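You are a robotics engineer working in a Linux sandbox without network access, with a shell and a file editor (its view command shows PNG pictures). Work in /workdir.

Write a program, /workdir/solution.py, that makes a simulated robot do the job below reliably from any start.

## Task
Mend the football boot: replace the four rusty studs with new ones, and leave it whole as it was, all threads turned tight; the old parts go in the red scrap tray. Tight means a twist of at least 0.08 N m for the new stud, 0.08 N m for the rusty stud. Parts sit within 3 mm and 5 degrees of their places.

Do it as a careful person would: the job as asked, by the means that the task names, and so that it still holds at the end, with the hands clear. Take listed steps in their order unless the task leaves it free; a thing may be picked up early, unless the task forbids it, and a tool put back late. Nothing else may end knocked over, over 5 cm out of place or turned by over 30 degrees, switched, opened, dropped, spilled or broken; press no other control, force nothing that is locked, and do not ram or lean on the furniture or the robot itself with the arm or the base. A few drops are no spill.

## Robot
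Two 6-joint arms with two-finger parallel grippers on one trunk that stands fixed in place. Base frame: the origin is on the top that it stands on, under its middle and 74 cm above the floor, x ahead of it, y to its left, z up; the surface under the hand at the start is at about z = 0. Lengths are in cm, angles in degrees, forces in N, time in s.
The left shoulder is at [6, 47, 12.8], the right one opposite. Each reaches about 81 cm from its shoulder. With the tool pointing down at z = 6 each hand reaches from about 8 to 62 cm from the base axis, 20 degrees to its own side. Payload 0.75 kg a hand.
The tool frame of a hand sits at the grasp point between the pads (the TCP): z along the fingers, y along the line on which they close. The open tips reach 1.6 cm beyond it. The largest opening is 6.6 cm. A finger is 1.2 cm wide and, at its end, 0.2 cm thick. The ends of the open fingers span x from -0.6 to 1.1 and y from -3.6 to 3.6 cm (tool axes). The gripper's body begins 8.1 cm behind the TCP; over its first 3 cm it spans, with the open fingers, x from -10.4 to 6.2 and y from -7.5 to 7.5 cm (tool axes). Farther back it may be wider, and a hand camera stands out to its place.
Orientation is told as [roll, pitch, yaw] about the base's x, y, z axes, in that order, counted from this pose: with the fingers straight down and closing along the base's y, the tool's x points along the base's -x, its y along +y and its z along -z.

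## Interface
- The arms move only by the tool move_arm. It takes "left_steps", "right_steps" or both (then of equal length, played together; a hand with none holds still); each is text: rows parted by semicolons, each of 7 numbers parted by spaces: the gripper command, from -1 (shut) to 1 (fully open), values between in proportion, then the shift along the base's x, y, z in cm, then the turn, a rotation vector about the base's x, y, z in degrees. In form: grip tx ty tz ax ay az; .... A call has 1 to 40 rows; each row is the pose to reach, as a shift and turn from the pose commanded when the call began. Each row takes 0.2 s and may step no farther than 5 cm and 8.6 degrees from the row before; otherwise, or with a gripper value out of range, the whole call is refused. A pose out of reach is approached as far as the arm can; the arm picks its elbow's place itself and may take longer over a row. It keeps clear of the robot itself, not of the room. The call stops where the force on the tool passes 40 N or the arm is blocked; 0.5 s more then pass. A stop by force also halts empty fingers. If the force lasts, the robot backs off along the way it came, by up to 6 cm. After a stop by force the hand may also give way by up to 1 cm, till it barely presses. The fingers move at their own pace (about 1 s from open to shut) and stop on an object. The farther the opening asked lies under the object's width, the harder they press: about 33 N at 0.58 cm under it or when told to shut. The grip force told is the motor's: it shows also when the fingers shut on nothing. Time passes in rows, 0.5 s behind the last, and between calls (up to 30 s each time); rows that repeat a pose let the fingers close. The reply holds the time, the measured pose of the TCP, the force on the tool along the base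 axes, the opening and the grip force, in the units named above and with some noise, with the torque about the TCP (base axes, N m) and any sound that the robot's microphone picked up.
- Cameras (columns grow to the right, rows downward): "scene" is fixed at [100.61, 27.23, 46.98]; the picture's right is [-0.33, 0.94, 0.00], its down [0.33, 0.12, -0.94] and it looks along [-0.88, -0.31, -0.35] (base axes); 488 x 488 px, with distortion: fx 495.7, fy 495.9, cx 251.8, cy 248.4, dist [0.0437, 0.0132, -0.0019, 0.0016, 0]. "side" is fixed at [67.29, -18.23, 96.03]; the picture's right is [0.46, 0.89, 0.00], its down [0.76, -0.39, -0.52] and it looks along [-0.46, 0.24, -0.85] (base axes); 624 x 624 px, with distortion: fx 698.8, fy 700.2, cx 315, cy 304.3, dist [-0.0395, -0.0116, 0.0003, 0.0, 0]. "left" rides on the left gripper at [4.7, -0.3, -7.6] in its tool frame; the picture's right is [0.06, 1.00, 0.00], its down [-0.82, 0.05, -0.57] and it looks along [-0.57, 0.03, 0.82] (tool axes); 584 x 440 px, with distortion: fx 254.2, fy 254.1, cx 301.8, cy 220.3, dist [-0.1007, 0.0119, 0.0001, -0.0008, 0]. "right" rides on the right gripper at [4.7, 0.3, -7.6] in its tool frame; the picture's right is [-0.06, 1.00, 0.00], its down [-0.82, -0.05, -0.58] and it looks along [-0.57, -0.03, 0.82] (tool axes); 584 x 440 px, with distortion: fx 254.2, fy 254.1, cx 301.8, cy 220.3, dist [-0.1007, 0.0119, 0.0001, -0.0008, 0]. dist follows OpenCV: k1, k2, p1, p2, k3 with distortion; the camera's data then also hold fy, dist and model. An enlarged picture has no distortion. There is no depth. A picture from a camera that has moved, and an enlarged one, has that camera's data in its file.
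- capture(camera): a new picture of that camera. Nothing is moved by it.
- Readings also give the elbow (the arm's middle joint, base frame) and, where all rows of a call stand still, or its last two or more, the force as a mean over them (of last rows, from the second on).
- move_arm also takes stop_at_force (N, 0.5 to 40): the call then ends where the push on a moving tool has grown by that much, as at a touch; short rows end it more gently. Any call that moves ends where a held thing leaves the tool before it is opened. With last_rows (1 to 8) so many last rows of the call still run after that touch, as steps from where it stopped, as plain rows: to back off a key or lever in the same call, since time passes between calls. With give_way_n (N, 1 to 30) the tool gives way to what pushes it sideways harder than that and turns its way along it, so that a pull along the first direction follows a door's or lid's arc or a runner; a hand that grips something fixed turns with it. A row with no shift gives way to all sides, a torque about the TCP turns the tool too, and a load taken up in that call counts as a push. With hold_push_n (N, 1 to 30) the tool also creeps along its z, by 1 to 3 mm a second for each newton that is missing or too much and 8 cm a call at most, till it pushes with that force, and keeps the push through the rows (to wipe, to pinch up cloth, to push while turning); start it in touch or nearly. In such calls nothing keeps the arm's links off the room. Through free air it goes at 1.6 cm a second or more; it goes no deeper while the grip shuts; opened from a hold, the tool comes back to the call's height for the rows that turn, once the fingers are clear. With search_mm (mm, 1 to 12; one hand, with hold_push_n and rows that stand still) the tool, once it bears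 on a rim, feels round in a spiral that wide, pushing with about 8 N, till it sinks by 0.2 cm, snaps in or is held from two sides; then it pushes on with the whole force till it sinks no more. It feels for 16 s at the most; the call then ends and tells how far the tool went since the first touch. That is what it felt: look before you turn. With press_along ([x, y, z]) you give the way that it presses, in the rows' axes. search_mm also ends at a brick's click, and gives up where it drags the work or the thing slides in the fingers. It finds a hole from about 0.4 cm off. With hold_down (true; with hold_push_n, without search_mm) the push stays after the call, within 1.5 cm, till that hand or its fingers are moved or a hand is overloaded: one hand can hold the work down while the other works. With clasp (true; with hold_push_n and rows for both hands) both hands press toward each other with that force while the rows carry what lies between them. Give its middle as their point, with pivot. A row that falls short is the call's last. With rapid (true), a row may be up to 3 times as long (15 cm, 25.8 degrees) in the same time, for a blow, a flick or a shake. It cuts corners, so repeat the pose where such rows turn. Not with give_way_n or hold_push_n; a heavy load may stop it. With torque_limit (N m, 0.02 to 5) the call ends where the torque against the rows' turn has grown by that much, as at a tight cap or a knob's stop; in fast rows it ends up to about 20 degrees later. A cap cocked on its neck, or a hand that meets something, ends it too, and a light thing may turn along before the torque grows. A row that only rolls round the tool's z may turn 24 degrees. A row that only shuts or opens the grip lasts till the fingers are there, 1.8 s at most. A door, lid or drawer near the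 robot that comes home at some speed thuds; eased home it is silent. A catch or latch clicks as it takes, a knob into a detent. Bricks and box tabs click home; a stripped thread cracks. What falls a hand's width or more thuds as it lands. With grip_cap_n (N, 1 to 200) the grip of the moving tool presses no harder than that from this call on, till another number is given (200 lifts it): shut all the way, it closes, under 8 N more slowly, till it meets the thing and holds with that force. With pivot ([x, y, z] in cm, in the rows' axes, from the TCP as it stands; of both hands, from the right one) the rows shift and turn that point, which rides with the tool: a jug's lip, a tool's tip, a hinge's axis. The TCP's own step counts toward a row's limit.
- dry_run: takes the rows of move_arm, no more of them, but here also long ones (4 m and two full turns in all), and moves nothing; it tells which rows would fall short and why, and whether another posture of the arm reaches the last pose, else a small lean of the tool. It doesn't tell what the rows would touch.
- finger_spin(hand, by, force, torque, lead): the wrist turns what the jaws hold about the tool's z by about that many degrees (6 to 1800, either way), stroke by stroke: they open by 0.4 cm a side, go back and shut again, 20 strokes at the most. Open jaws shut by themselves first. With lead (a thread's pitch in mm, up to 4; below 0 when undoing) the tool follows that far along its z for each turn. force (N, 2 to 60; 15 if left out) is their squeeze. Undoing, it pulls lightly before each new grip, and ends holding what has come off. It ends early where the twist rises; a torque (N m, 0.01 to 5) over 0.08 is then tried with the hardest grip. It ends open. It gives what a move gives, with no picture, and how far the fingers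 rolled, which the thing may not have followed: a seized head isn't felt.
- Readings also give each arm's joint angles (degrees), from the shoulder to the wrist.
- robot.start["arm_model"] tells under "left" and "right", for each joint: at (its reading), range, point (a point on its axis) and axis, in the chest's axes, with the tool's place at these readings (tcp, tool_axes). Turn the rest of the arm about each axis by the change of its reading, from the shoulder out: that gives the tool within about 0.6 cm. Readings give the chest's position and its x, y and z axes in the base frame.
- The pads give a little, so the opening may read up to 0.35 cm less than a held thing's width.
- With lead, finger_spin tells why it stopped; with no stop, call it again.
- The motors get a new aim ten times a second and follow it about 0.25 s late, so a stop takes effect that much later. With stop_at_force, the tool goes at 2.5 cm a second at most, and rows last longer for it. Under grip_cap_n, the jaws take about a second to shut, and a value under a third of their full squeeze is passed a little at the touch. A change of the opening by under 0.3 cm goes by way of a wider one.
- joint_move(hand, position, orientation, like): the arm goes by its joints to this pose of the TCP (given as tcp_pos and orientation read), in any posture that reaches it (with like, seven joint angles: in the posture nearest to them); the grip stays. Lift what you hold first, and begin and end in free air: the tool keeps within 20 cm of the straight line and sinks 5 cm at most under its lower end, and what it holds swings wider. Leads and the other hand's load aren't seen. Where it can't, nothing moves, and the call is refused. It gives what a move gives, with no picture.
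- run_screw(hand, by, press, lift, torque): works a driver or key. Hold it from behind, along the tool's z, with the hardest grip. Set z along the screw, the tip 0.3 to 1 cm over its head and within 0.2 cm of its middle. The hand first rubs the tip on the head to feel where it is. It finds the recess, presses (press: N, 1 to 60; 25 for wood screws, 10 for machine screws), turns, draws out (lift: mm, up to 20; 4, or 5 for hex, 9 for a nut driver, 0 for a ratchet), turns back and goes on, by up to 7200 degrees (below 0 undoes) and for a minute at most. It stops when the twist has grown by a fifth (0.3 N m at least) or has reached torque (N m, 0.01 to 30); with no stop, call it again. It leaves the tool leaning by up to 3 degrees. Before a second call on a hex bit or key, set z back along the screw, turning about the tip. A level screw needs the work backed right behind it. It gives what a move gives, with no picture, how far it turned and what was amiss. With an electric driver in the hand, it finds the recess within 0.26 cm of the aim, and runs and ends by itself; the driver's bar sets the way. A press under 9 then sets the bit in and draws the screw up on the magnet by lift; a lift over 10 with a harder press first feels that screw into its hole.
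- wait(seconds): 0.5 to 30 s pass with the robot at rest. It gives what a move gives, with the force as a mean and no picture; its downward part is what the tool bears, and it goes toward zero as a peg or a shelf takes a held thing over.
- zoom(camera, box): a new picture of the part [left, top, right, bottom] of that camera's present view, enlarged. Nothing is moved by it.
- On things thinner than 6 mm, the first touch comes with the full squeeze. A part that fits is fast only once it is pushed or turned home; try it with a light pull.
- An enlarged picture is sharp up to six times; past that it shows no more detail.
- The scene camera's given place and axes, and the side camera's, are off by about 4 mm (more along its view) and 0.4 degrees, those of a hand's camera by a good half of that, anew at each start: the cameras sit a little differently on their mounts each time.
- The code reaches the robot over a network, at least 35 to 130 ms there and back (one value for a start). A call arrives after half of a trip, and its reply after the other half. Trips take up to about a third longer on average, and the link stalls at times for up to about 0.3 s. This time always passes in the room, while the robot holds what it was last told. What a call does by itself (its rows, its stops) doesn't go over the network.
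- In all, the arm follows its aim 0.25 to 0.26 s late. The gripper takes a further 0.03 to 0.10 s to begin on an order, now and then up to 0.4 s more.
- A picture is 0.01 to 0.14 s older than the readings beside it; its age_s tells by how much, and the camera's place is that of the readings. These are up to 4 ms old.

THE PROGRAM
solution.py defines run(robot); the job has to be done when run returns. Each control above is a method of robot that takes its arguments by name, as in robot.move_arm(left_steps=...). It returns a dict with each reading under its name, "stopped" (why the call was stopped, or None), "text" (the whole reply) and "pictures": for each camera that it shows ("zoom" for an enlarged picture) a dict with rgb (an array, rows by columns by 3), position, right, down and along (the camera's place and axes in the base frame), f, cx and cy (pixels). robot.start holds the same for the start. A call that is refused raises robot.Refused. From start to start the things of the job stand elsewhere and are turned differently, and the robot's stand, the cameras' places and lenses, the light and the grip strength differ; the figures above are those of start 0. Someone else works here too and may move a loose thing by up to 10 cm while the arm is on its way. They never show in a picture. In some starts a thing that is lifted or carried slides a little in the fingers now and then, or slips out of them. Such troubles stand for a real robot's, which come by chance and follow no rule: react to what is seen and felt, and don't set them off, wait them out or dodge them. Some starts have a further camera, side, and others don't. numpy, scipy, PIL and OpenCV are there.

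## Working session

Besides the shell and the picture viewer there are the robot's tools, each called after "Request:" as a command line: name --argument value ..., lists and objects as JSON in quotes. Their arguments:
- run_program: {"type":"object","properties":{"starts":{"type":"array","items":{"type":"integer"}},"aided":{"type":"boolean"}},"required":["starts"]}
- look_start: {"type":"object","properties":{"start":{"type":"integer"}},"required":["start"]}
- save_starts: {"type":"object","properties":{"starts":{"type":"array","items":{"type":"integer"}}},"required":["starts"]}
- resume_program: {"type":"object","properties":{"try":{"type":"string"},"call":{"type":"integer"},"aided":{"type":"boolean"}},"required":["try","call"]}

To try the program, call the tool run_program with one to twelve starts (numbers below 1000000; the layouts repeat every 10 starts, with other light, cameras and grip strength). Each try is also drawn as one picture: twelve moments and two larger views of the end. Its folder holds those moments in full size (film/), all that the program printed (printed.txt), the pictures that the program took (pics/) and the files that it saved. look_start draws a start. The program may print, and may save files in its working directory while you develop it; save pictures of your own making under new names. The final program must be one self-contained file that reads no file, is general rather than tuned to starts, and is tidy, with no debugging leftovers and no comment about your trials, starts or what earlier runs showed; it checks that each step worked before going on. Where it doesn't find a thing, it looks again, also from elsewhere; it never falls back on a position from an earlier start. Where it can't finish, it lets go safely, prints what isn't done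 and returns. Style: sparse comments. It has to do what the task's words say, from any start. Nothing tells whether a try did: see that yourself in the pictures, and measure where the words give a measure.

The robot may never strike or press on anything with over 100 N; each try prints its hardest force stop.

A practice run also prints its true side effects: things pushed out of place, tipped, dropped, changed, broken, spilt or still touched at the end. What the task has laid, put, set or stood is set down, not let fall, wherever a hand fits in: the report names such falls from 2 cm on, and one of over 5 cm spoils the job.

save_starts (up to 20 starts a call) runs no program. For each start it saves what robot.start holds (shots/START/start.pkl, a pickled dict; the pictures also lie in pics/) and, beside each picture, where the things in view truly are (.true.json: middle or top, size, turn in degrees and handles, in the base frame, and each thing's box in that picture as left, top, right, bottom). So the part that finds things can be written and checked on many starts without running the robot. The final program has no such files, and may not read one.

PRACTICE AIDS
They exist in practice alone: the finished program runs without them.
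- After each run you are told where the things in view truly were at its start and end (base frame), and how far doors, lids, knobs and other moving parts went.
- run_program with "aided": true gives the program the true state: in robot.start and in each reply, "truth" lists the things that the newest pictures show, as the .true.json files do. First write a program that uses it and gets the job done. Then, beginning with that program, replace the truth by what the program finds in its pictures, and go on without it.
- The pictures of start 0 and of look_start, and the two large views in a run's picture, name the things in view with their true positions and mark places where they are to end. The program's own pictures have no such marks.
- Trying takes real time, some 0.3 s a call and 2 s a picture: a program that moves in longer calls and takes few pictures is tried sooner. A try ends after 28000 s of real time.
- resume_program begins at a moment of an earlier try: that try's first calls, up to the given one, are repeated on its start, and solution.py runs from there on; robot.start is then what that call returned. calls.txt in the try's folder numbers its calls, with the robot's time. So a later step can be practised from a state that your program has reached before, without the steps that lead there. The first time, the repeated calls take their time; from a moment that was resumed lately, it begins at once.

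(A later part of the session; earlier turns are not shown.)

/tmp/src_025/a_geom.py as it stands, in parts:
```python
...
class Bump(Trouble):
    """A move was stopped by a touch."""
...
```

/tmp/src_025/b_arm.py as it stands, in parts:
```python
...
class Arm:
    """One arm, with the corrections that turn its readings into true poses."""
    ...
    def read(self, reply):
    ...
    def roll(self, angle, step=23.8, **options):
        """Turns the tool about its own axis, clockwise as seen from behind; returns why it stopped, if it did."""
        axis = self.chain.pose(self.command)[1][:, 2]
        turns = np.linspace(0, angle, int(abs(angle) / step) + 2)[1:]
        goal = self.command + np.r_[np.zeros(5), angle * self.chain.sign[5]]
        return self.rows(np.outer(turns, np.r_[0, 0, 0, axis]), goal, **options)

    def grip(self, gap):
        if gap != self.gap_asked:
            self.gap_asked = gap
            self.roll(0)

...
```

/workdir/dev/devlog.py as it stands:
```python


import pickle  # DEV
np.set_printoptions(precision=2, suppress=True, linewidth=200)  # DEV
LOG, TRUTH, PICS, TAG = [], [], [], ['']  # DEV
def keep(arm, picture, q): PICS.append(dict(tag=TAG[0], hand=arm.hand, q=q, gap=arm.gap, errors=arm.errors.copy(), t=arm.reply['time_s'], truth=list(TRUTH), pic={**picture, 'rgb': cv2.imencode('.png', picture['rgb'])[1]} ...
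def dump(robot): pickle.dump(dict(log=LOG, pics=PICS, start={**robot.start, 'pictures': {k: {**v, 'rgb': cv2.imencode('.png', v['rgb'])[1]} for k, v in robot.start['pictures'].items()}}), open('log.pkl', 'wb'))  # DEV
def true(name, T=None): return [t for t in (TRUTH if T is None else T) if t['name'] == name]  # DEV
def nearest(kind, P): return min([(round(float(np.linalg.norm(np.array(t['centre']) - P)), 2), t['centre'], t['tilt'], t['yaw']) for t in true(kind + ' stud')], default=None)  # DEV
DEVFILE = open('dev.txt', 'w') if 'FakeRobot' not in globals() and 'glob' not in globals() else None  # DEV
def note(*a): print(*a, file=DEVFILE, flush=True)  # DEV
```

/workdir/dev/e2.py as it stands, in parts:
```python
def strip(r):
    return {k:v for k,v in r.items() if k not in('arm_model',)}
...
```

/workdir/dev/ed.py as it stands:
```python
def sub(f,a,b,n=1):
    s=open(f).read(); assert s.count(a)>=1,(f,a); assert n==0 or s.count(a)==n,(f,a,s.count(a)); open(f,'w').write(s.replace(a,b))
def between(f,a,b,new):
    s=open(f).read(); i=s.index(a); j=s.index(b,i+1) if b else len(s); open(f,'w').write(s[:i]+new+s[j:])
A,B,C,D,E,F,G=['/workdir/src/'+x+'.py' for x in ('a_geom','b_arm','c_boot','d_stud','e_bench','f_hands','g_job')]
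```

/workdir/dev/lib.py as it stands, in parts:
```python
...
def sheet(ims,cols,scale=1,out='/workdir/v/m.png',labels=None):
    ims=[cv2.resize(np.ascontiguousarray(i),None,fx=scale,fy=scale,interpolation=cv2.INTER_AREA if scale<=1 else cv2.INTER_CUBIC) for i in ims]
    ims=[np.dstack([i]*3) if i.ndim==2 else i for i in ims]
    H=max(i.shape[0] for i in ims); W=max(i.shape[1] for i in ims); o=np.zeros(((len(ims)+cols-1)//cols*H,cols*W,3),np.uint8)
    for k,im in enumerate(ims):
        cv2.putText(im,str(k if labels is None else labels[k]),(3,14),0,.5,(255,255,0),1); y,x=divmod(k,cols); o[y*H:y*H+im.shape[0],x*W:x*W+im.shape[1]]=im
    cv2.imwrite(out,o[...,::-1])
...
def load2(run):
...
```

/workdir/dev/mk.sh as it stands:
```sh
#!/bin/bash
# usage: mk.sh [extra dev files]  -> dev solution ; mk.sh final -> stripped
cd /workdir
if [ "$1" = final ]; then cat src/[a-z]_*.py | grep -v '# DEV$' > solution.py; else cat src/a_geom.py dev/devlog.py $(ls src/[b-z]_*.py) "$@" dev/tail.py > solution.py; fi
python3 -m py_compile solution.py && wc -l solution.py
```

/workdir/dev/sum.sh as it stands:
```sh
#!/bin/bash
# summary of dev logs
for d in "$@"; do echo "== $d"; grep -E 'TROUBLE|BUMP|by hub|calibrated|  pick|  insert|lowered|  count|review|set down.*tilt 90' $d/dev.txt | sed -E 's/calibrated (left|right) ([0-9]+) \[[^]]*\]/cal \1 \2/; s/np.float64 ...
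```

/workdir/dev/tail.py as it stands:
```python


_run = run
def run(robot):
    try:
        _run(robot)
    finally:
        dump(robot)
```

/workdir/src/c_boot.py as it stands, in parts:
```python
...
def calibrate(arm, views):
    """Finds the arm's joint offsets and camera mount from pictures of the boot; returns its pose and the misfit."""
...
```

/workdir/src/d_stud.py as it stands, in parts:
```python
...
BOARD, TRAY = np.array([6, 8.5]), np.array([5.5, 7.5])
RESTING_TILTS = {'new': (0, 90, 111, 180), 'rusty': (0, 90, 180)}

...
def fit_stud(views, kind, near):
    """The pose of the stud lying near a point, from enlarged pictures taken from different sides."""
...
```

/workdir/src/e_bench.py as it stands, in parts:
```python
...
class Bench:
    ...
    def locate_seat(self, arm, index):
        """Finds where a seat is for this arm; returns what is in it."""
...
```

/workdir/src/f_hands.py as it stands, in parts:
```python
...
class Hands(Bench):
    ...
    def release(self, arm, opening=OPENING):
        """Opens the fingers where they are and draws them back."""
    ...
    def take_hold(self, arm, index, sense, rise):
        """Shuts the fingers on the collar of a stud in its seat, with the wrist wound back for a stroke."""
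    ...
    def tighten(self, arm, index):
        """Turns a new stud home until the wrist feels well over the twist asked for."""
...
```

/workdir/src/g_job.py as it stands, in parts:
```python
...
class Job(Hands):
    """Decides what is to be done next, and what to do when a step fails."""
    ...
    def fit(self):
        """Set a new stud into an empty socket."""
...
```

```bash
cd /workdir; grep '  inspect' runs/02[4-7]*/dev.txt | sed -E 's/np.float64//g' | python3 -c "
import sys,re
for l in sys.stdin:
    m=re.search(r'match ([-0-9.]+) .*\] \(([0-9.]+),',l)
    if m and float(m[1])>0.3 and float(m[2])>1.3: print(l[5:200].strip())
"; grep -E '     hold.*gap (1\.[89]|2\.)' -A3 runs/02[67]*/dev.txt | cut -c1-150; grep -B2 -A2 '     gap 2' runs/02[4-7]*/dev.txt | cut -c1-200
cat > dev/x_break.py <<'EOF'


def run(robot):
    job = Job(robot)
    arm = job.arms[0]
    job.calibrate(arm)

    def undo(index, label):
        job.locate_seat(arm, index)
        job.take_hold(arm, index, -1, 0)
        out = []
        for k in range(22):
            arm.roll(-2 if k < 12 else -5)
            out.append('%.0f:%.2f' % (arm.q[5], arm.twist))
        print(label, ' '.join(out))
        job.release(arm)

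    undo(1, 'factory new')
    job.strokes[1] = 5
    job.tighten(arm, 1)
    undo(1, 'mine')
    job.tighten(arm, 1)
    undo(1, 'mine')
    undo(0, 'factory rusty')
EOF
dev/mk.sh dev/x_break.py
```

```text
025_start25/dev.txt:  inspect right new [35.57 -5.23  3.77] tilt 90 -111 match 1.13 [(2.4, 90), (2.35, 90), (2.28, 111), (2.12, 180)] (11.63, [35.5, -2.6, 15.1], 0, -36.0)
025_start25/dev.txt:  inspect right new [37.04 -9.17  5.02] tilt 111 28 match 0.76 [(1.0, 111), (1.0, 111), (1.0, 90), (0.8, 90)] (12.13, [35.5, -2.6, 15.1], 0, -36.0)
025_start29/dev.txt:  inspect right new [35.62 -5.26  4.44] tilt 90 -95 match 1.01 [(2.33, 90), (2.3, 111), (2.27, 90), (2.11, 180)] (12.89, [29.0, -8.2, 15.1], 0, -90.0)
025_start29/dev.txt:  inspect left new [37.69 -0.68  0.69] tilt 111 103 match 0.51 [(0.57, 111), (0.5, 90), (0.47, 111), (0.41, 90)] (14.7, [35.5, -2.6, 15.1], 0, 38.0)
027_start46/dev.txt:  inspect left new [37.84 -1.27  0.68] tilt 111 109 match 0.49 [(0.43, 111), (0.36, 111), (0.36, 90), (0.24, 180)] (7.32, [41.9, 4.8, 1.1], 0, -105.0)
027_start54/dev.txt:  inspect right rusty [11.31 -4.27 -9.42] tilt 0 0 match 0.66 [(0.33, 0), (0.33, 90), (0.32, 90), (0.31, 180)] (17.55, [23.0, 3.9, 0.8], 32, -61.0)
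runs/026_start38/dev.txt:     hold 0 left gap 2.01 [ 0.09  0.03 -0.2 ] trim 0.00 [0.1, 0.8, 0.0] 122.4
runs/026_start38/dev.txt-     hold 0 left gap 1.61 [ 0.14 -0.02  0.07] trim 0.20 [4.1, -7.2, 2.9] 127.0
runs/026_start38/dev.txt-     hold 0 left gap 1.61 [0.09 0.01 0.1 ] trim 0.20 [0.5, 0.0, 0.4] 140.3
runs/026_start38/dev.txt-     hold 0 left gap 1.61 [ 0.1   0.01 -0.08] trim 0.20 [3.4, -4.9, 2.7] 154.2
--
runs/027_start42/dev.txt:     hold 3 right gap 2.02 [ 0.07  0.02 -0.18] trim 0.00 [-0.5, -0.4, -0.2] 942.7
runs/027_start42/dev.txt-     hold 3 right gap 1.62 [ 0.08 -0.   -0.16] trim 0.20 [7.8, 12.0, 5.1] 949.2
runs/027_start42/dev.txt-     stroke 4 q6 134 twist -0.00 1.62 None
runs/027_start42/dev.txt-     hold 3 right gap 1.62 [ 0.09  0.01 -0.05] trim 0.20 [8.6, 12.6, 5.1] 961.2
--
runs/027_start46/dev.txt:     hold 3 right gap 1.88 [-0.04  0.02 -0.25] trim 0.00 [-5.6, -7.6, -0.4] 403.2
runs/027_start46/dev.txt-     hold 3 right gap 1.63 [-0.02  0.07 -0.03] trim 0.20 [4.4, 7.2, 2.4] 409.0
runs/027_start46/dev.txt-     hold 3 right gap 1.62 [-0.04 -0.01 -0.05] trim 0.20 [5.0, 8.1, 2.2] 423.4
runs/027_start46/dev.txt-     hold 3 right gap 1.62 [-0.    0.01 -0.04] trim 0.20 [4.4, 6.3, 0.8] 436.6
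--
runs/027_start54/dev.txt:     hold 3 left gap 1.9 [ 0.05  0.05 -0.48] trim 0.00 [-0.9, 0.8, -0.7] 1043.7
runs/027_start54/dev.txt-     hold 3 left gap 1.63 [ 0.07 -0.   -0.18] trim 0.20 [6.5, -10.1, 1.8] 1047.3
runs/027_start54/dev.txt-     stroke 4 q6 -135 twist 0.02 1.66 None
runs/027_start54/dev.txt-     hold 3 left gap 1.62 [ 0.06  0.03 -0.16] trim 0.20 [7.6, -9.2, 2.9] 1059.6
runs/027_start54/dev.txt-  costs [[99]]
runs/027_start54/dev.txt-  pick left new pitch 35 lean 35 cost 2.4 3.6 shift [-0.04  0.    0.  ] match 0.97 (1.04, [42.7, 19.5, 0.9], 90, -151.0)
runs/027_start54/dev.txt:     gap 2.11 [0.   0.03 0.05] 32.7
runs/027_start54/dev.txt-  set down left [18.  14.   0.9] tilt 0 lean 35 [-0.03  0.08 -0.05] 2.11 1088.3
runs/027_start54/dev.txt-STEP fit [] 1091.0
--
runs/027_start64/dev.txt-  costs [[99, 99], [99, 99]]
runs/027_start64/dev.txt-  pick left new pitch 35 lean 35 cost 2.5 3.6 shift [-0.02  0.03  0.  ] match 0.95 (1.04, [42.7, 19.5, 0.9], 90, -151.0)
runs/027_start64/dev.txt:     gap 2.05 [-0.    0.06 -0.  ] 32.6
runs/027_start64/dev.txt-  set down left [18.  14.   0.9] tilt 0 lean 35 [ 0.06 -0.02 -0.07] 2.05 889.6
runs/027_start64/dev.txt-STEP fit [] 892.3
1706 solution.py
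```

Request:
run_program --starts '[50]' --aided true

```text
start 50: the program ran to its end; ended at 197 s after 210 calls; force stops 0; side effects: none; picture: runs/028_start50/film.png
truly, at the start (base frame, cm): new stud middle [20.9, 24.9, 1.1], turned 39.0 degrees; new stud middle [34.4, 9.8, 15.1], turned -90.0 degrees; new stud middle [38.3, 25.2, 1.1], turned -61.0 degrees; new stud middle [37.7, 16.6, 1.1], turned -144.0 degrees; new stud middle [29.0, -8.2, 15.1], turned -90.0 degrees; new stud middle [40.6, 32.3, 1.1], turned 68.0 degrees; rusty stud middle [29.8, 9.8, 14.9], turned -90.0 degrees; rusty stud middle [28.8, -2.6, 14.9], turned -90.0 degrees; rusty stud middle [35.5, -2.6, 14.9], turned -90.0 degrees; rusty stud middle [34.9, -8.2, 14.9], turned -90.0 degrees; scrap top [29.2, -26.3, 0.4], turned -83.0 degrees; football boot middle [32.0, -0.7, 7.3], turned -90.0 degrees; stud board middle [31.0, 27.8, 0.9], turned -90.0 degrees; red scrap tray middle [29.2, -26.3, 1.2], turned -83.0 degrees
truly, at the end (base frame, cm): new stud middle [20.9, 24.9, 1.1], turned 39.0 degrees; new stud middle [34.3, 9.8, 15.1], turned -15.0 degrees; new stud middle [38.3, 25.2, 1.1], turned -61.0 degrees; new stud middle [37.7, 16.6, 1.1], turned -144.0 degrees; new stud middle [29.0, -8.2, 15.1], turned -90.0 degrees; new stud middle [40.6, 32.3, 1.1], turned 68.0 degrees; rusty stud middle [29.7, 9.8, 14.9], turned -16.0 degrees; rusty stud middle [28.8, -2.6, 14.9], turned -90.0 degrees; rusty stud middle [35.5, -2.6, 14.9], turned -90.0 degrees; rusty stud middle [34.9, -8.2, 14.9], turned -90.0 degrees; scrap top [29.2, -26.3, 0.4], turned -83.0 degrees; football boot middle [32.0, -0.7, 7.3], turned -90.0 degrees; stud board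 middle [31.0, 27.8, 0.9], turned -90.0 degrees; red scrap tray middle [29.2, -26.3, 1.2], turned -83.0 degrees
factory new -164:-0.20 -162:-0.21 -160:-0.15 -158:-0.16 -156:-0.10 -154:-0.13 -152:-0.12 -150:-0.14 -148:-0.12 -146:-0.09 -143:-0.06 -141:-0.10 -136:-0.00 -131:-0.04 -127:-0.02 -122:-0.06 -116:-0.03 -111:-0.04 -107:-0.03 -101:-0.05 -97:-0.04 -92:-0.03
mine -164:-0.20 -162:-0.15 -160:-0.16 -158:-0.17 -156:-0.14 -154:-0.13 -152:-0.10 -150:-0.16 -147:-0.09 -146:-0.13 -143:-0.07 -141:-0.11 -136:-0.01 -131:-0.04 -126:-0.02 -121:-0.07 -116:0.01 -112:-0.07 -106:-0.02 -101:-0.07 -96:-0.06 -92:-0.06
mine -164:-0.19 -162:-0.17 -160:-0.13 -158:-0.18 -156:-0.16 -154:-0.15 -152:-0.11 -149:-0.11 -148:-0.11 -145:-0.12 -144:-0.11 -141:-0.06 -137:-0.04 -131:-0.03 -126:-0.07 -122:-0.08 -116:-0.02 -112:-0.06 -106:-0.01 -102:-0.01 -96:-0.07 -91:-0.06
factory rusty -164:-0.19 -162:-0.16 -160:-0.17 -158:-0.15 -156:-0.15 -154:-0.16 -152:-0.17 -150:-0.14 -148:-0.07 -146:-0.11 -144:-0.08 -141:-0.06 -136:-0.01 -132:-0.03 -126:-0.03 -121:-0.04 -116:-0.04 -111:-0.02 -106:-0.04 -101:-0.03 -96:-0.03 -92:-0.08
```

```bash
cd /workdir; ls runs | tail -3; grep -n "COLLAR_GAP =\|fit.match < 0.45\|def socket_lookout" src/*.py; awk '/STEP scrap/{n++} n>=1' runs/027_start54/dev.txt | grep -B8 -A8 'inspect right rusty \[11' | sed -E 's/np.float64//g; s/array//g' | cut -c1-220
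```

```text
027_start54
027_start64
028_start50
src/e_bench.py:5:COLLAR_GAP = 1.54, 1.85
src/e_bench.py:283:        if fit.match < 0.45 or not stands_out(views, fit) or not 0 < fit.centre[2] < 3.3:
src/f_hands.py:106:    def socket_lookout(self, arm, seat, R):
     hold 2 left gap 1.62 [ 0.09 -0.   -0.22] trim 0.00 [9.3, -15.4, 6.9] 263.3
     hold 2 left gap 1.62 [ 0.05  0.03 -0.24] trim 0.00 [-5.2, 7.5, -3.0] 277.5
     hold 2 left gap 1.62 [ 0.02  0.04 -0.25] trim 0.00 [5.4, -8.1, 1.6] 290.4
     pull True 0.07 1.63 [-12.9, 16.5, -23.0] 295.3
     hold 2 left gap 1.62 [ 0.02  0.   -0.14] trim 0.00 [-4.2, 9.0, -5.8] 309.3
     pull False 0.80 1.62 [9.2, -14.8, 3.5] 315.8
  set down left [18.   0.   0.9] tilt 0 lean 0 [ 0.02 -0.03 -0.24] 1.62 329.3
STEP scrap [] 332.1
  inspect right rusty [11.31 -4.27 -9.42] tilt 0 0 match 0.66 [(0.33, 0), (0.33, 90), (0.32, 90), (0.31, 180)] (17.55, [23.0, 3.9, 0.8], 32, -61.0)
  stock [36.05 31.95  1.5 ] [ 39.8 -26.1   3. ] [('new', ([26.61, 27.72]), (1.5)), ('new', ([43.99, 27.95]), (1.3)), ('new', ([42.76, 18.72]), (1.3)), ('new', ([ 39.77, -55.81]), (0.6)), ('new', ([48.58, 24.31]), 0.77), 
  inspect right rusty [23.05  3.08  1.19] tilt 90 -152 match 0.76 [(1.97, 90), (1.96, 0), (1.94, 90), (1.79, 180)] (0.91, [23.0, 3.9, 0.8], 32, -61.0)
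  pick right rusty pitch 75 lean 15 cost 0.8 3.2 shift [-0.01  0.06  0.  ] match 0.52 (0.85, [23.0, 3.9, 0.8], 32, -61.0)
     gap 1.66 [ 0.02 -0.08  0.06] 32.9
  tray [ 39.8 -26.1   3. ] 0.98 [ 39.8 -26.1   3. ] [([40.0, -25.2, 1.2], -87.0)]
  set down right [ 39.73 -24.7    1.3 ] tilt 0 lean 15 [0.17 0.15 0.01] 1.66 399.9
STEP remove [3] 402.5
  seat 3 left 2 [36.99  3.46 -0.01 -0.03 -0.31 -0.47] rusty [([36.9, 4.3, 7.3], -90.0)]
```

```bash
cd /workdir; python3 - <<'EOF'
exec(open('dev/ed.py').read())
sub(E,"COLLAR_GAP = 1.54, 1.85","COLLAR_GAP = 1.54, 1.74")
sub(E,"if fit.match < 0.45 or","if fit.match < 0.53 or")
sub(D,"RESTING_TILTS = {'new': (0, 90, 111, 180), 'rusty': (0, 90, 180)}","RESTING_TILTS = {'new': (0, 33, 90, 111, 180), 'rusty': (0, 90, 180)}")
EOF
cat > dev/t25.py <<'EOF'
exec(open('dev/lib.py').read())
import re
for run in sys.argv[1:]:
    d,arms,V=load2(run); S=[v for v in V if v.tag=='stud']; L=[l for l in open(f'runs/{run}/dev.txt') if l.startswith('  inspect')]
    for k,l in enumerate(L):
        m=re.search(r'inspect \w+ (\w+) \[(.*?)\].*\] \(([0-9.]+), \[(.*?)\], (\d+), (\S+)\)',l)
        if not m or m[1]!='new' or float(m[3])>1.3: continue
        vs=S[3*k:3*k+3]; vs[0].arm.errors=vs[0].errors
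        f=fit_stud(vs,'new',np.r_[np.array(m[2].split(),float)[:2],.9]); print(run[-2:],'true',m[5],'fit',f.tilt,LOG[-1][1][:3],'' if abs(f.tilt-int(m[5]))<8 else '<<<<<<')
EOF
python3 dev/t25.py 027_start54 027_start46 027_start43 026_start38 026_start35 025_start27 | awk '{printf "%s%s", $0, (NR%2?"   |   ":"\n")}'
```

```text
54 true 90 fit 90 [(1.68, 90), (1.45, 180), (1.39, 90)]    |   54 true 180 fit 180 [(2.14, 180), (1.63, 90), (1.62, 90)] 
54 true 90 fit 90 [(1.62, 90), (1.37, 180), (1.35, 111)]    |   54 true 0 fit 0 [(0.81, 0), (0.7, 111), (0.7, 111)] 
54 true 90 fit 90 [(1.72, 90), (1.52, 180), (1.44, 90)]    |   54 true 90 fit 90 [(1.53, 90), (1.22, 180), (1.2, 90)] 
54 true 90 fit 90 [(1.56, 90), (1.29, 180), (1.26, 90)]    |   54 true 90 fit 90 [(1.61, 90), (1.39, 180), (1.32, 90)] 
46 true 0 fit 0 [(0.85, 0), (0.66, 33), (0.65, 33)]    |   46 true 0 fit 0 [(0.86, 0), (0.72, 111), (0.69, 33)] 
46 true 0 fit 0 [(0.93, 0), (0.79, 33), (0.78, 111)]    |   46 true 0 fit 0 [(0.78, 0), (0.62, 33), (0.59, 33)] 
46 true 0 fit 0 [(0.83, 0), (0.64, 111), (0.63, 33)]    |   43 true 0 fit 0 [(0.82, 0), (0.65, 33), (0.56, 33)] 
43 true 0 fit 0 [(0.76, 0), (0.61, 33), (0.55, 111)]    |   43 true 0 fit 0 [(0.81, 0), (0.62, 33), (0.61, 33)] 
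43 true 0 fit 0 [(0.69, 0), (0.49, 33), (0.48, 33)]    |   38 true 90 fit 90 [(1.7, 90), (1.56, 180), (1.44, 90)] 
38 true 111 fit 111 [(1.21, 111), (1.01, 90), (0.84, 90)]    |   38 true 0 fit 0 [(0.82, 0), (0.68, 33), (0.62, 33)] 
38 true 0 fit 0 [(0.83, 0), (0.7, 33), (0.69, 111)]    |   35 true 111 fit 111 [(1.34, 111), (1.15, 90), (0.93, 33)] 
35 true 0 fit 0 [(0.81, 0), (0.69, 33), (0.68, 111)]    |   35 true 0 fit 0 [(0.81, 0), (0.64, 33), (0.62, 111)] 
35 true 0 fit 0 [(0.81, 0), (0.63, 33), (0.57, 111)]    |   35 true 90 fit 90 [(1.64, 90), (1.39, 180), (1.33, 90)] 
27 true 0 fit 0 [(0.81, 0), (0.64, 33), (0.63, 111)]    |   27 true 0 fit 0 [(0.83, 0), (0.66, 33), (0.64, 33)] 
27 true 0 fit 0 [(0.81, 0), (0.68, 33), (0.67, 33)]    |   27 true 0 fit 0 [(0.84, 0), (0.67, 33), (0.63, 111)] 
27 true 90 fit 90 [(1.66, 90), (1.44, 180), (1.4, 90)]    |   27 true 0 fit 0 [(0.79, 0), (0.63, 33), (0.6, 111)] 
27 true 0 fit 0 [(0.79, 0), (0.65, 33), (0.62, 111)]    |   27 true 0 fit 0 [(0.76, 0), (0.64, 33), (0.61, 111)] 
27 true 0 fit 0 [(0.81, 0), (0.67, 33), (0.64, 33)]    |   27 true 0 fit 0 [(0.78, 0), (0.67, 111), (0.65, 33)] 
```

```bash
cd /workdir; cat > dev/x_drop.py <<'EOF'


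_send = Arm.send
DROPS = dict(n=0, rng=None)
def send_with_drops(self, q):
    if DROPS['rng'] is None:
        DROPS['rng'] = np.random.default_rng(int(self.robot.start['pictures']['scene']['rgb'].sum()))
    rng = DROPS['rng']
    if self.load and self.gap > 0.4 and self.gap_asked == 0 and np.abs(q - self.q)[:5].max() > 3.5 and DROPS['n'] < 5 and rng.random() < 0.13:
        _send(self, self.q + rng.uniform(0.2, 1) * (q - self.q))
        DROPS['n'] += 1
        note('DROP', self.hand, self.load, self.p.round(1), self.reply['time_s'])
        self.grip(3.0)
        self.grip(0)
        raise Bump('test drop')
    _send(self, q)
Arm.send = send_with_drops
EOF
sed -i "s/'TROUBLE|BUMP/'DROP|TROUBLE|BUMP/" dev/sum.sh; dev/mk.sh dev/x_drop.py
```

```text
1699 solution.py
```

Request:
run_program --starts '[51,52,53,55,57,58]' --aided true

```text
start 51: the program ran to its end; ended at 2784 s after 2802 calls; force stops 0; side effects: none; picture: runs/029_start51/film.png
truly, at the start (base frame, cm): new stud middle [49.1, 12.7, 1.1], turned 155.0 degrees; new stud middle [39.4, 14.8, 15.1], turned -90.0 degrees; new stud middle [46.8, 36.3, 1.1], turned -33.0 degrees; new stud middle [49.7, 19.1, 1.1], turned 111.0 degrees; new stud middle [34.0, -3.2, 15.1], turned -90.0 degrees; new stud middle [41.9, 32.5, 2.0], turned -160.0 degrees; rusty stud middle [34.8, 14.8, 14.9], turned -90.0 degrees; rusty stud middle [33.8, 2.4, 14.9], turned -90.0 degrees; rusty stud middle [40.5, 2.4, 14.9], turned -90.0 degrees; rusty stud middle [39.9, -3.2, 14.9], turned -90.0 degrees; scrap top [40.2, -26.4, 0.4], turned -78.0 degrees; football boot middle [37.0, 4.3, 7.3], turned -90.0 degrees; stud board middle [36.0, 32.8, 0.9], turned -90.0 degrees; red scrap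 tray middle [40.2, -26.4, 1.2], turned -78.0 degrees
truly, at the end (base frame, cm): new stud middle [39.9, -3.2, 15.1], turned 111.0 degrees; new stud middle [39.3, 14.8, 15.1], turned -90.0 degrees; new stud middle [34.7, 14.8, 15.1], turned -155.0 degrees; new stud middle [40.5, 2.4, 15.1], turned 130.0 degrees; new stud middle [34.0, -3.2, 15.1], turned -90.0 degrees; new stud middle [33.8, 2.4, 15.1], turned 31.0 degrees; rusty stud middle [39.3, -22.8, 1.3], turned -51.0 degrees; rusty stud middle [40.1, -24.5, 1.2], turned -115.0 degrees; rusty stud middle [41.0, -30.4, 1.3], turned 120.0 degrees; rusty stud middle [40.7, -27.7, 1.3], turned -74.0 degrees; scrap top [40.4, -26.3, 0.4], turned -78.0 degrees; stud board middle [36.0, 32.8, 0.9], turned -90.0 degrees; red scrap tray middle [40.4, -26.3, 1.2], turned -78.0 degrees
rusty stud is to be seen.
Bring a rusty stud to the tray. Not yet: no loose rusty stud is to be seen.
Bring a rusty stud to the tray. Not yet: no loose rusty stud is to be seen.
Bring a rusty stud to the tray. Not yet: no loose rusty stud is to be seen.
Bring a rusty stud to the tray. Not yet: no loose rusty stud is to be seen.
Bring a rusty stud to the tray. Not yet: no loose rusty stud is to be seen.
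Bring a rusty stud to the tray. Not yet: no loose rusty stud is to be seen.
Bring a rusty stud to the tray. Not yet: no loose rusty stud is to be seen.
Bring a rusty stud to the tray. Not yet: no loose rusty stud is to be seen.
Bring a rusty stud to the tray. Not yet: no loose rusty stud is to be seen.
Bring a rusty stud to the tray. Not yet: no loose rusty stud is to be seen.
Bring a rusty stud to the tray. Not yet: no loose rusty stud is to be seen.
Bring a rusty stud to the tray. Not yet: no loose rusty stud is to be seen.
Bring a rusty stud to the tray. Not yet: no loose rusty stud is to be seen.
Bring a rusty stud to the tray. Not yet: no loose rusty stud is to be seen.
Bring a rusty stud to the tray. Not yet: no loose rusty stud is to be seen.
Bring a rusty stud to the tray. Not yet: no loose rusty stud is to be seen.
Bring a rusty stud to the tray. Not yet: no loose rusty stud is to be seen.
Bring a rusty stud to the tray. Not yet: no loose rusty stud is to be seen.
Bring a rusty stud to the tray. Not yet: no loose rusty stud is to be seen.
Bring a rusty stud to the tray. Not yet: no loose rusty stud is to be seen.
Bring a rusty stud to the tray. Not yet: no loose rusty stud is to be seen.
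Bring a rusty stud to the tray. Not yet: no loose rusty stud is to be seen.
Bring a rusty stud to the tray. Not yet: no loose rusty stud is to be seen.
Bring a rusty stud to the tray. Not yet: no loose rusty stud is to be seen.
Bring a rusty stud to the tray. Not yet: no loose rusty stud is to be seen.
Bring a rusty stud to the tray. Not yet: no loose rusty stud is to be seen.
Bring a rusty stud to the tray. Not yet: no loose rusty stud is to be seen.
Bring a rusty stud to the tray. Not yet: no loose rusty stud is to be seen.
Bring a rusty stud to the tray. Not yet: no loose rusty stud is to be seen.
Bring a rusty stud to the tray. Not yet: no loose rusty stud is to be seen.
Bring a rusty stud to the tray. Not yet: no loose rusty stud is to be seen.
Bring a rusty stud to the tray. Not yet: no loose rusty stud is to be seen.
Not done: Bring a rusty stud to the tray.

start 52: the program ran to its end; ended at 1948 s after 1698 calls; force stops 0; side effects: none; picture: runs/029_start52/film.png
truly, at the start (base frame, cm): new stud middle [39.2, 30.2, 1.1], turned -96.0 degrees; new stud middle [34.3, 9.8, 15.1], turned -90.0 degrees; new stud middle [44.8, 3.6, 1.1], turned 135.0 degrees; new stud middle [43.1, 24.1, 1.1], turned 146.0 degrees; new stud middle [29.0, -8.2, 15.1], turned -90.0 degrees; new stud middle [35.2, 39.8, 1.1], turned -97.0 degrees; rusty stud middle [29.7, 9.8, 14.9], turned -90.0 degrees; rusty stud middle [28.8, -2.6, 14.9], turned -90.0 degrees; rusty stud middle [35.5, -2.6, 14.9], turned -90.0 degrees; rusty stud middle [34.9, -8.2, 14.9], turned -90.0 degrees; scrap top [28.7, -24.5, 0.4], turned -89.0 degrees; football boot middle [32.0, -0.7, 7.3], turned -90.0 degrees; red scrap tray middle [28.7, -24.5, 1.2], turned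 -89.0 degrees; stud board middle [31.0, 27.8, 0.9], turned -90.0 degrees
truly, at the end (base frame, cm): new stud middle [28.7, -2.5, 15.1], turned -154.0 degrees; new stud middle [34.3, 9.8, 15.1], turned -90.0 degrees; new stud middle [29.7, 9.9, 15.1], turned 11.0 degrees; new stud middle [32.2, 10.2, 14.9], turned -82.0 degrees; new stud middle [28.9, -8.1, 15.1], turned -90.0 degrees; new stud middle [33.4, 5.5, 15.0], turned 174.0 degrees; rusty stud middle [28.8, -25.6, 1.3], turned -45.0 degrees; rusty stud middle [28.5, -22.9, 1.3], turned 172.0 degrees; rusty stud middle [28.7, -28.5, 1.3], turned -18.0 degrees; rusty stud middle [28.8, -20.5, 1.3], turned -28.0 degrees; scrap top [28.9, -24.3, 0.4], turned -89.0 degrees; stud board middle [31.0, 27.8, 0.9], turned -90.0 degrees; red scrap tray middle [28.9, -24.3, 1.2], turned -89.0 degrees
Bring a rusty stud to the tray. Not yet: the stud has slipped out of the fingers.
Bring a rusty stud to the tray. Not yet: no loose rusty stud is to be seen.
Set a new stud into an empty socket. Not yet: test drop.
Set a new stud into an empty socket. Not yet: the socket is not to be seen.
Set down the stud in the fingers. Not yet: test drop.
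Set a new stud into an empty socket. Not yet: the socket is not to be seen.
Set down the stud in the fingers. Not yet: the stud has slipped out of the fingers.
Set a new stud into an empty socket. Not yet: the socket is not to be seen.
Set a new stud into an empty socket. Not yet: test drop.
Set a new stud into an empty socket. Not yet: the fingers missed the collar.
Set a new stud into an empty socket. Not yet: no loose new stud is to be seen.
Set a new stud into an empty socket. Not yet: no loose new stud is to be seen.
Set a new stud into an empty socket. Not yet: no loose new stud is to be seen.
Set a new stud into an empty socket. Not yet: no loose new stud is to be seen.
Set a new stud into an empty socket. Not yet: no loose new stud is to be seen.
Set a new stud into an empty socket. Not yet: no loose new stud is to be seen.
Set a new stud into an empty socket. Not yet: no loose new stud is to be seen.
Not done: Set a new stud into an empty socket.

start 53: the program ran to its end; ended at 1527 s after 1307 calls; force stops 1, the hardest at 40 N; side effects: none; picture: runs/029_start53/film.png
truly, at the start (base frame, cm): new stud middle [39.2, 40.7, 1.1], turned -119.0 degrees; new stud middle [34.3, 9.8, 15.1], turned -90.0 degrees; new stud middle [35.5, 17.2, 1.1], turned 30.0 degrees; new stud middle [39.0, 18.4, 1.1], turned -176.0 degrees; new stud middle [29.0, -8.2, 15.1], turned -90.0 degrees; new stud middle [44.3, -6.2, 1.1], turned -15.0 degrees; rusty stud middle [29.7, 9.8, 14.9], turned -90.0 degrees; rusty stud middle [28.8, -2.6, 14.9], turned -90.0 degrees; rusty stud middle [35.5, -2.6, 14.9], turned -90.0 degrees; rusty stud middle [34.9, -8.2, 14.9], turned -90.0 degrees; scrap top [28.4, -26.9, 0.4], turned -79.0 degrees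; football boot middle [32.0, -0.7, 7.3], turned -90.0 degrees; stud board middle [31.0, 27.8, 0.9], turned -90.0 degrees; red scrap tray middle [28.4, -26.9, 1.2], turned -79.0 degrees
truly, at the end (base frame, cm): new stud middle [29.7, 9.8, 15.1], turned -153.0 degrees; new stud middle [34.3, 9.8, 15.1], turned -90.0 degrees; new stud middle [35.2, 1.5, 14.9], turned -98.0 degrees; new stud middle [28.8, -2.6, 15.1], turned 149.0 degrees; new stud middle [29.0, -8.2, 15.1], turned -90.0 degrees; new stud middle [34.9, -8.2, 15.1], turned -62.0 degrees; rusty stud middle [28.7, -28.2, 1.3], turned -89.0 degrees; rusty stud middle [28.2, -25.4, 1.3], turned 13.0 degrees; rusty stud middle [29.1, -30.8, 1.3], turned 0.0 degrees; rusty stud middle [28.0, -22.7, 1.3], turned 174.0 degrees; scrap top [28.5, -26.9, 0.4], turned -79.0 degrees; stud board middle [31.0, 27.8, 0.9], turned -90.0 degrees; red scrap tray middle [28.5, -26.9, 1.2], turned -79.0 degrees
Bring a rusty stud to the tray. Not yet: test drop.
Bring a rusty stud to the tray. Not yet: test drop.
Unscrew a rusty stud. Not yet: the stud has slipped out of the fingers.
Set a new stud into an empty socket. Not yet: test drop.
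Set down the stud in the fingers. Not yet: the left arm stopped (left hand): the held thing left the tool; the commanded pose is now the measured one.
Set a new stud into an empty socket. Not yet: test drop.
Set a new stud into an empty socket. Not yet: no loose new stud is to be seen.
Set a new stud into an empty socket. Not yet: no loose new stud is to be seen.
Set a new stud into an empty socket. Not yet: no loose new stud is to be seen.
Set a new stud into an empty socket. Not yet: no loose new stud is to be seen.
Set a new stud into an empty socket. Not yet: no loose new stud is to be seen.
Set a new stud into an empty socket. Not yet: a new stud lies where the fingers cannot take it.
Set a new stud into an empty socket. Not yet: no loose new stud is to be seen.
Not done: Set a new stud into an empty socket.

start 55: the program ran to its end; ended at 1131 s after 852 calls; force stops 1, the hardest at 40 N; side effects: none; picture: runs/029_start55/film.png
truly, at the start (base frame, cm): new stud middle [37.0, 41.4, 1.1], turned -39.0 degrees; new stud middle [34.3, 9.8, 15.1], turned -90.0 degrees; new stud middle [18.7, 33.1, 1.1], turned 178.0 degrees; new stud middle [50.0, 26.2, 0.9], turned 169.0 degrees; new stud middle [29.0, -8.2, 15.1], turned -90.0 degrees; new stud middle [43.5, 5.3, 1.1], turned -18.0 degrees; rusty stud middle [29.7, 9.8, 14.9], turned -90.0 degrees; rusty stud middle [28.8, -2.6, 14.9], turned -90.0 degrees; rusty stud middle [35.5, -2.6, 14.9], turned -90.0 degrees; rusty stud middle [34.9, -8.2, 14.9], turned -90.0 degrees; scrap top [35.5, -29.8, 0.4], turned -97.0 degrees; football boot middle [32.0, -0.7, 7.3], turned -90.0 degrees; red scrap tray middle [35.5, -29.8, 1.2], turned -97.0 degrees; stud board middle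 [41.0, 29.3, 0.9], turned -95.0 degrees
truly, at the end (base frame, cm): new stud middle [29.7, 9.8, 15.1], turned -161.0 degrees; new stud middle [34.3, 9.8, 15.1], turned -90.0 degrees; new stud middle [28.8, -2.6, 15.1], turned -94.0 degrees; new stud middle [34.9, -8.2, 15.1], turned -4.0 degrees; new stud middle [29.0, -8.2, 15.1], turned -90.0 degrees; new stud middle [35.5, -2.6, 15.1], turned -50.0 degrees; rusty stud middle [33.4, -28.3, 1.3], turned 81.0 degrees; rusty stud middle [34.1, -31.4, 1.2], turned -70.0 degrees; rusty stud middle [34.0, -33.7, 1.3], turned -12.0 degrees; rusty stud middle [35.2, -25.6, 1.3], turned 166.0 degrees; scrap top [34.1, -29.6, 0.4], turned -92.0 degrees; red scrap tray middle [34.1, -29.6, 1.2], turned -92.0 degrees; stud board middle [41.0, 29.3, 0.9], turned -95.0 degrees
Unscrew a rusty stud. Not yet: test drop.
Bring a rusty stud to the tray. Not yet: no clear way for the right arm.
Bring a rusty stud to the tray. Not yet: no clear way for the right arm.
Bring a rusty stud to the tray. Not yet: no clear way for the right arm.
Bring a rusty stud to the tray. Not yet: no clear way for the right arm.
Bring a rusty stud to the tray. Not yet: no clear way for the right arm.
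Bring a rusty stud to the tray. Not yet: no clear way for the right arm.
Bring a rusty stud to the tray. Not yet: no clear way for the right arm.
Bring a rusty stud to the tray. Not yet: no clear way for the right arm.
Bring a rusty stud to the tray. Not yet: no clear way for the right arm.
Bring a rusty stud to the tray. Not yet: no clear way for the right arm.
Bring a rusty stud to the tray. Not yet: no clear way for the right arm.
Bring a rusty stud to the tray. Not yet: the stud has slipped out of the fingers.
The boot is mended.

start 57: the program ran to its end; ended at 1280 s after 1012 calls; force stops 0; side effects: none; picture: runs/029_start57/film.png
truly, at the start (base frame, cm): new stud middle [42.9, 35.4, 1.1], turned 155.0 degrees; new stud middle [34.4, 9.8, 15.1], turned -90.0 degrees; new stud middle [35.2, 41.8, 1.1], turned -53.0 degrees; new stud middle [40.5, 16.9, 1.1], turned 142.0 degrees; new stud middle [29.0, -8.2, 15.1], turned -90.0 degrees; new stud middle [45.4, 8.7, 1.1], turned 70.0 degrees; rusty stud middle [29.8, 9.8, 14.9], turned -90.0 degrees; rusty stud middle [28.8, -2.6, 14.9], turned -90.0 degrees; rusty stud middle [35.5, -2.6, 14.9], turned -90.0 degrees; rusty stud middle [34.9, -8.2, 14.9], turned -90.0 degrees; scrap top [32.0, -33.3, 0.4], turned -112.0 degrees; football boot middle [32.0, -0.7, 7.3], turned -90.0 degrees; stud board middle [31.0, 27.8, 0.9], turned -90.0 degrees; red scrap tray middle [32.0, -33.3, 1.2], turned -112.0 degrees
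truly, at the end (base frame, cm): new stud middle [29.8, 9.8, 15.1], turned 28.0 degrees; new stud middle [34.4, 9.8, 15.1], turned -90.0 degrees; new stud middle [34.9, -8.2, 15.1], turned -16.0 degrees; new stud middle [35.5, -2.6, 15.1], turned 140.0 degrees; new stud middle [29.0, -8.2, 15.1], turned -90.0 degrees; new stud middle [28.8, -2.6, 15.1], turned 28.0 degrees; rusty stud middle [31.6, -34.5, 1.3], turned -135.0 degrees; rusty stud middle [33.1, -31.9, 1.3], turned -71.0 degrees; rusty stud middle [30.7, -36.9, 1.3], turned -45.0 degrees; rusty stud middle [34.1, -29.1, 1.3], turned -47.0 degrees; scrap top [32.2, -33.2, 0.4], turned -112.0 degrees; red scrap tray middle [32.2, -33.2, 1.2], turned -112.0 degrees; stud board middle [31.0, 27.8, 0.9], turned -90.0 degrees
Bring a rusty stud to the tray. Not yet: test drop.
Unscrew a rusty stud. Not yet: the stud has slipped out of the fingers.
Bring a rusty stud to the tray. Not yet: no loose rusty stud is to be seen.
Unscrew a rusty stud. Not yet: the stud has slipped out of the fingers.
Bring a rusty stud to the tray. Not yet: no loose rusty stud is to be seen.
Set a new stud into an empty socket. Not yet: test drop.
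Set a new stud into an empty socket. Not yet: test drop.
Set a new stud into an empty socket. Not yet: a new stud lies where the fingers cannot take it.
The boot is mended.

start 58: the program ran to its end; ended at 1236 s after 901 calls; force stops 0; side effects: none; picture: runs/029_start58/film.png
truly, at the start (base frame, cm): new stud middle [44.5, 25.3, 1.1], turned 13.0 degrees; new stud middle [34.3, 9.8, 15.1], turned -90.0 degrees; new stud middle [39.7, 34.8, 1.1], turned 142.0 degrees; new stud middle [40.6, 28.6, 0.9], turned 97.0 degrees; new stud middle [29.0, -8.2, 15.1], turned -90.0 degrees; new stud middle [39.0, 23.1, 0.9], turned -85.0 degrees; rusty stud middle [29.7, 9.8, 14.9], turned -90.0 degrees; rusty stud middle [28.8, -2.6, 14.9], turned -90.0 degrees; rusty stud middle [35.5, -2.6, 14.9], turned -90.0 degrees; rusty stud middle [34.9, -8.2, 14.9], turned -90.0 degrees; scrap top [35.1, -28.3, 0.4], turned -70.0 degrees; football boot middle [32.0, -0.7, 7.3], turned -90.0 degrees; stud board middle [31.0, 27.8, 0.9], turned -90.0 degrees; red scrap tray middle [35.1, -28.3, 1.2], turned -70.0 degrees
truly, at the end (base frame, cm): new stud middle [34.9, -8.2, 15.1], turned 43.0 degrees; new stud middle [34.4, 9.8, 15.1], turned -90.0 degrees; new stud middle [28.8, -2.6, 15.1], turned -12.0 degrees; new stud middle [35.5, -2.6, 15.1], turned 87.0 degrees; new stud middle [29.0, -8.2, 15.1], turned -90.0 degrees; new stud middle [29.8, 9.8, 15.1], turned 177.0 degrees; rusty stud middle [36.0, -29.6, 1.3], turned -137.0 degrees; rusty stud middle [34.9, -27.1, 1.3], turned -61.0 degrees; rusty stud middle [36.9, -32.4, 1.3], turned -2.0 degrees; rusty stud middle [34.1, -24.5, 1.3], turned -174.0 degrees; scrap top [35.5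, -28.4, 0.4], turned -70.0 degrees; red scrap tray middle [35.5, -28.4, 1.2], turned -70.0 degrees; stud board middle [31.0, 27.8, 0.9], turned -90.0 degrees
Set a new stud into an empty socket. Not yet: test drop.
The boot is mended.
```

```bash
cd /workdir; f(){ grep -E 'DROP|TROUBLE|BUMP|  count|  inspect.*rusty|set down|by hub.*True' runs/029_start$1/dev.txt | sed -E 's/np.float64//g; s/array//g; s/Load//; s/kind=//' | cut -c1-${2:-175} | uniq | head -${3:-24}; }; echo == 51; f 51 170 22; echo == 55; f 55 170 40 | awk '!s[substr($0,1,30)]++'
```

```text
== 51
  set down left [18.   0.   0.9] tilt 0 lean 0 [0.01 0.01 0.19] 1.62 188.9
  inspect right rusty [18.36 -0.05  0.66] tilt 0 0 match 0.73 [(2.01, 0), (1.94, 90), (1.93, 90), (1.82, 180)] (0.62, [17.8, -0.2, 0.9], 0, -92.0)
DROP right ('rusty', pitch=np.int64(0)) [26.5 -5.7 12.8] 216.9
TROUBLE test drop
  count 0 [('scrap', ([], dtype=float64), (140.01000000000002))]
  inspect right rusty [26.69 -5.73  0.74] tilt 0 0 match 0.77 [(2.08, 0), (2.03, 90), (1.97, 90), (1.91, 180)] (0.63, [26.1, -5.9, 0.9], 0, -85.0)
DROP right ('rusty', pitch=np.int64(15)) [26.4 -6.1  2. ] 267.3
TROUBLE test drop
  set down right [ 20.  -12.    0.9] tilt 0 lean 15 [-0.02 -0.08 -0.19] 1.62 281.5
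  inspect right rusty [ 19.96 -11.99   0.64] tilt 0 0 match 0.74 [(1.97, 0), (1.91, 90), (1.9, 90), (1.8, 180)] (0.62, [19.4, -12.1, 0.9], 0, 124.0)
DROP right ('rusty', pitch=np.int64(0)) [ 19.8 -12.3   2.2] 302.6
TROUBLE test drop
DROP right ('rusty', pitch=np.int64(0)) [ 20.  -12.    4.3] 307.1
  set down right [ 20.  -12.    0.9] tilt 0 lean 0 [ 0.02 -0.06  1.94] 0.0 309.4
TROUBLE the stud has slipped out of the fingers
  count 0 [('scrap', ([], dtype=float64), (140.01000000000002))]
  inspect right rusty [ 19.85 -12.15   0.64] tilt 0 0 match 0.73 [(1.96, 0), (1.89, 90), (1.87, 90), (1.77, 180)] (0.63, [19.3, -12.3, 0.9], 0, 117.0)
DROP right ('rusty', pitch=np.int64(0)) [ 40.5 -26.8  14.6] 355.7
TROUBLE test drop
  count 0 [('scrap', ([], dtype=float64), (140.01000000000002))]
TROUBLE no loose rusty stud is to be seen
  count 0 [('scrap', ([], dtype=float64), (140.01000000000002))]
== 55
DROP left ('rusty', pitch=0) [24.   5.1 17.8] 186.2
TROUBLE test drop
  count 0 [('scrap', ([], dtype=float64), (140.03000000000003))]
       by hub right [  12.  -10.   75.   -0.  115. -147.] [ 80.  60.  25.  11. 104. -46.] False True
TROUBLE no clear way for the right arm
  set down right [ 34.7  -30.49   1.3 ] tilt 0 lean 0 [ 0.01 -0.   -0.06] 1.63 306.3
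       by hub right [ 31.   4. 120.  -3.  54.  -1.] [ 80.  60.  25.  11. 104. -43.] False True
       by hub right [ 80.  60.  25.  11. 104. -21.] [ 80.  60.  25.  11. 104. 129.] False True
  inspect right rusty [10.36  6.78  0.39] tilt 0 0 match 0.67 [(1.73, 0), (1.69, 90), (1.67, 90), (1.57, 180)] (0.87, [10.9, 6.1, 0.4], 0, 87.0)
DROP right ('rusty', pitch=np.int64(5)) [ 35.3 -27.7   4.6] 367.7
  set down right [ 35.   -27.71   1.3 ] tilt 0 lean 5 [ 0.12 -0.    1.93] 0.0 369.9
TROUBLE the stud has slipped out of the fingers
  count 2 [('scrap', ([1.11, 1.53]), (140.03000000000003))]
  set down right [ 34.41 -33.28   1.3 ] tilt 0 lean 0 [0.02 0.04 0.08] 1.62 469.0
  set down right [ 35.29 -24.92   1.3 ] tilt 0 lean 0 [ 0.06 -0.05  0.11] 1.62 568.2
  set down left [54.  44.   0.9] tilt 90 lean 0 [ 0.1  -0.07 -0.03] 1.62 977.2
       BUMP 1020.6 [ 54.39  31.17  65.15  29.11  52.85 134.63] [34.2  -6.86 16.71] stopped (left hand): the force on the tool passed its limit at 40 N (the readings are f
DROP left ('new', pitch=np.int64(40)) [34.4 -6.7 16.6] 1033.6
  count 4 [('scrap', ([2.23, 2.4 , 2.63, 2.37]), (140.01000000000002))]
```

```bash
cd /workdir; cat > dev/t23.py <<'EOF'
exec(open('dev/lib.py').read())
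ims=[];lab=[]
for run,tags,k in (('029_start51',('tray',),[-1]),('029_start55',('tray',),[0,1,-1]),('029_start52',('insert',),[-1,-6,-10]),('029_start52',('seat',),[-1]),('029_start53',('seat',),[-1])):
    d,arms,V=load2(run); vs=[v for v in V if v.tag in tags]
    for i in k: ims.append(vs[i].rgb); lab.append('%s %s %.0f'%(run[-2:],vs[i].tag,vs[i].t))
    del d,V
sheet(ims,3,.7,labels=lab)
EOF
python3 dev/t23.py
```

```text
(no output)
```

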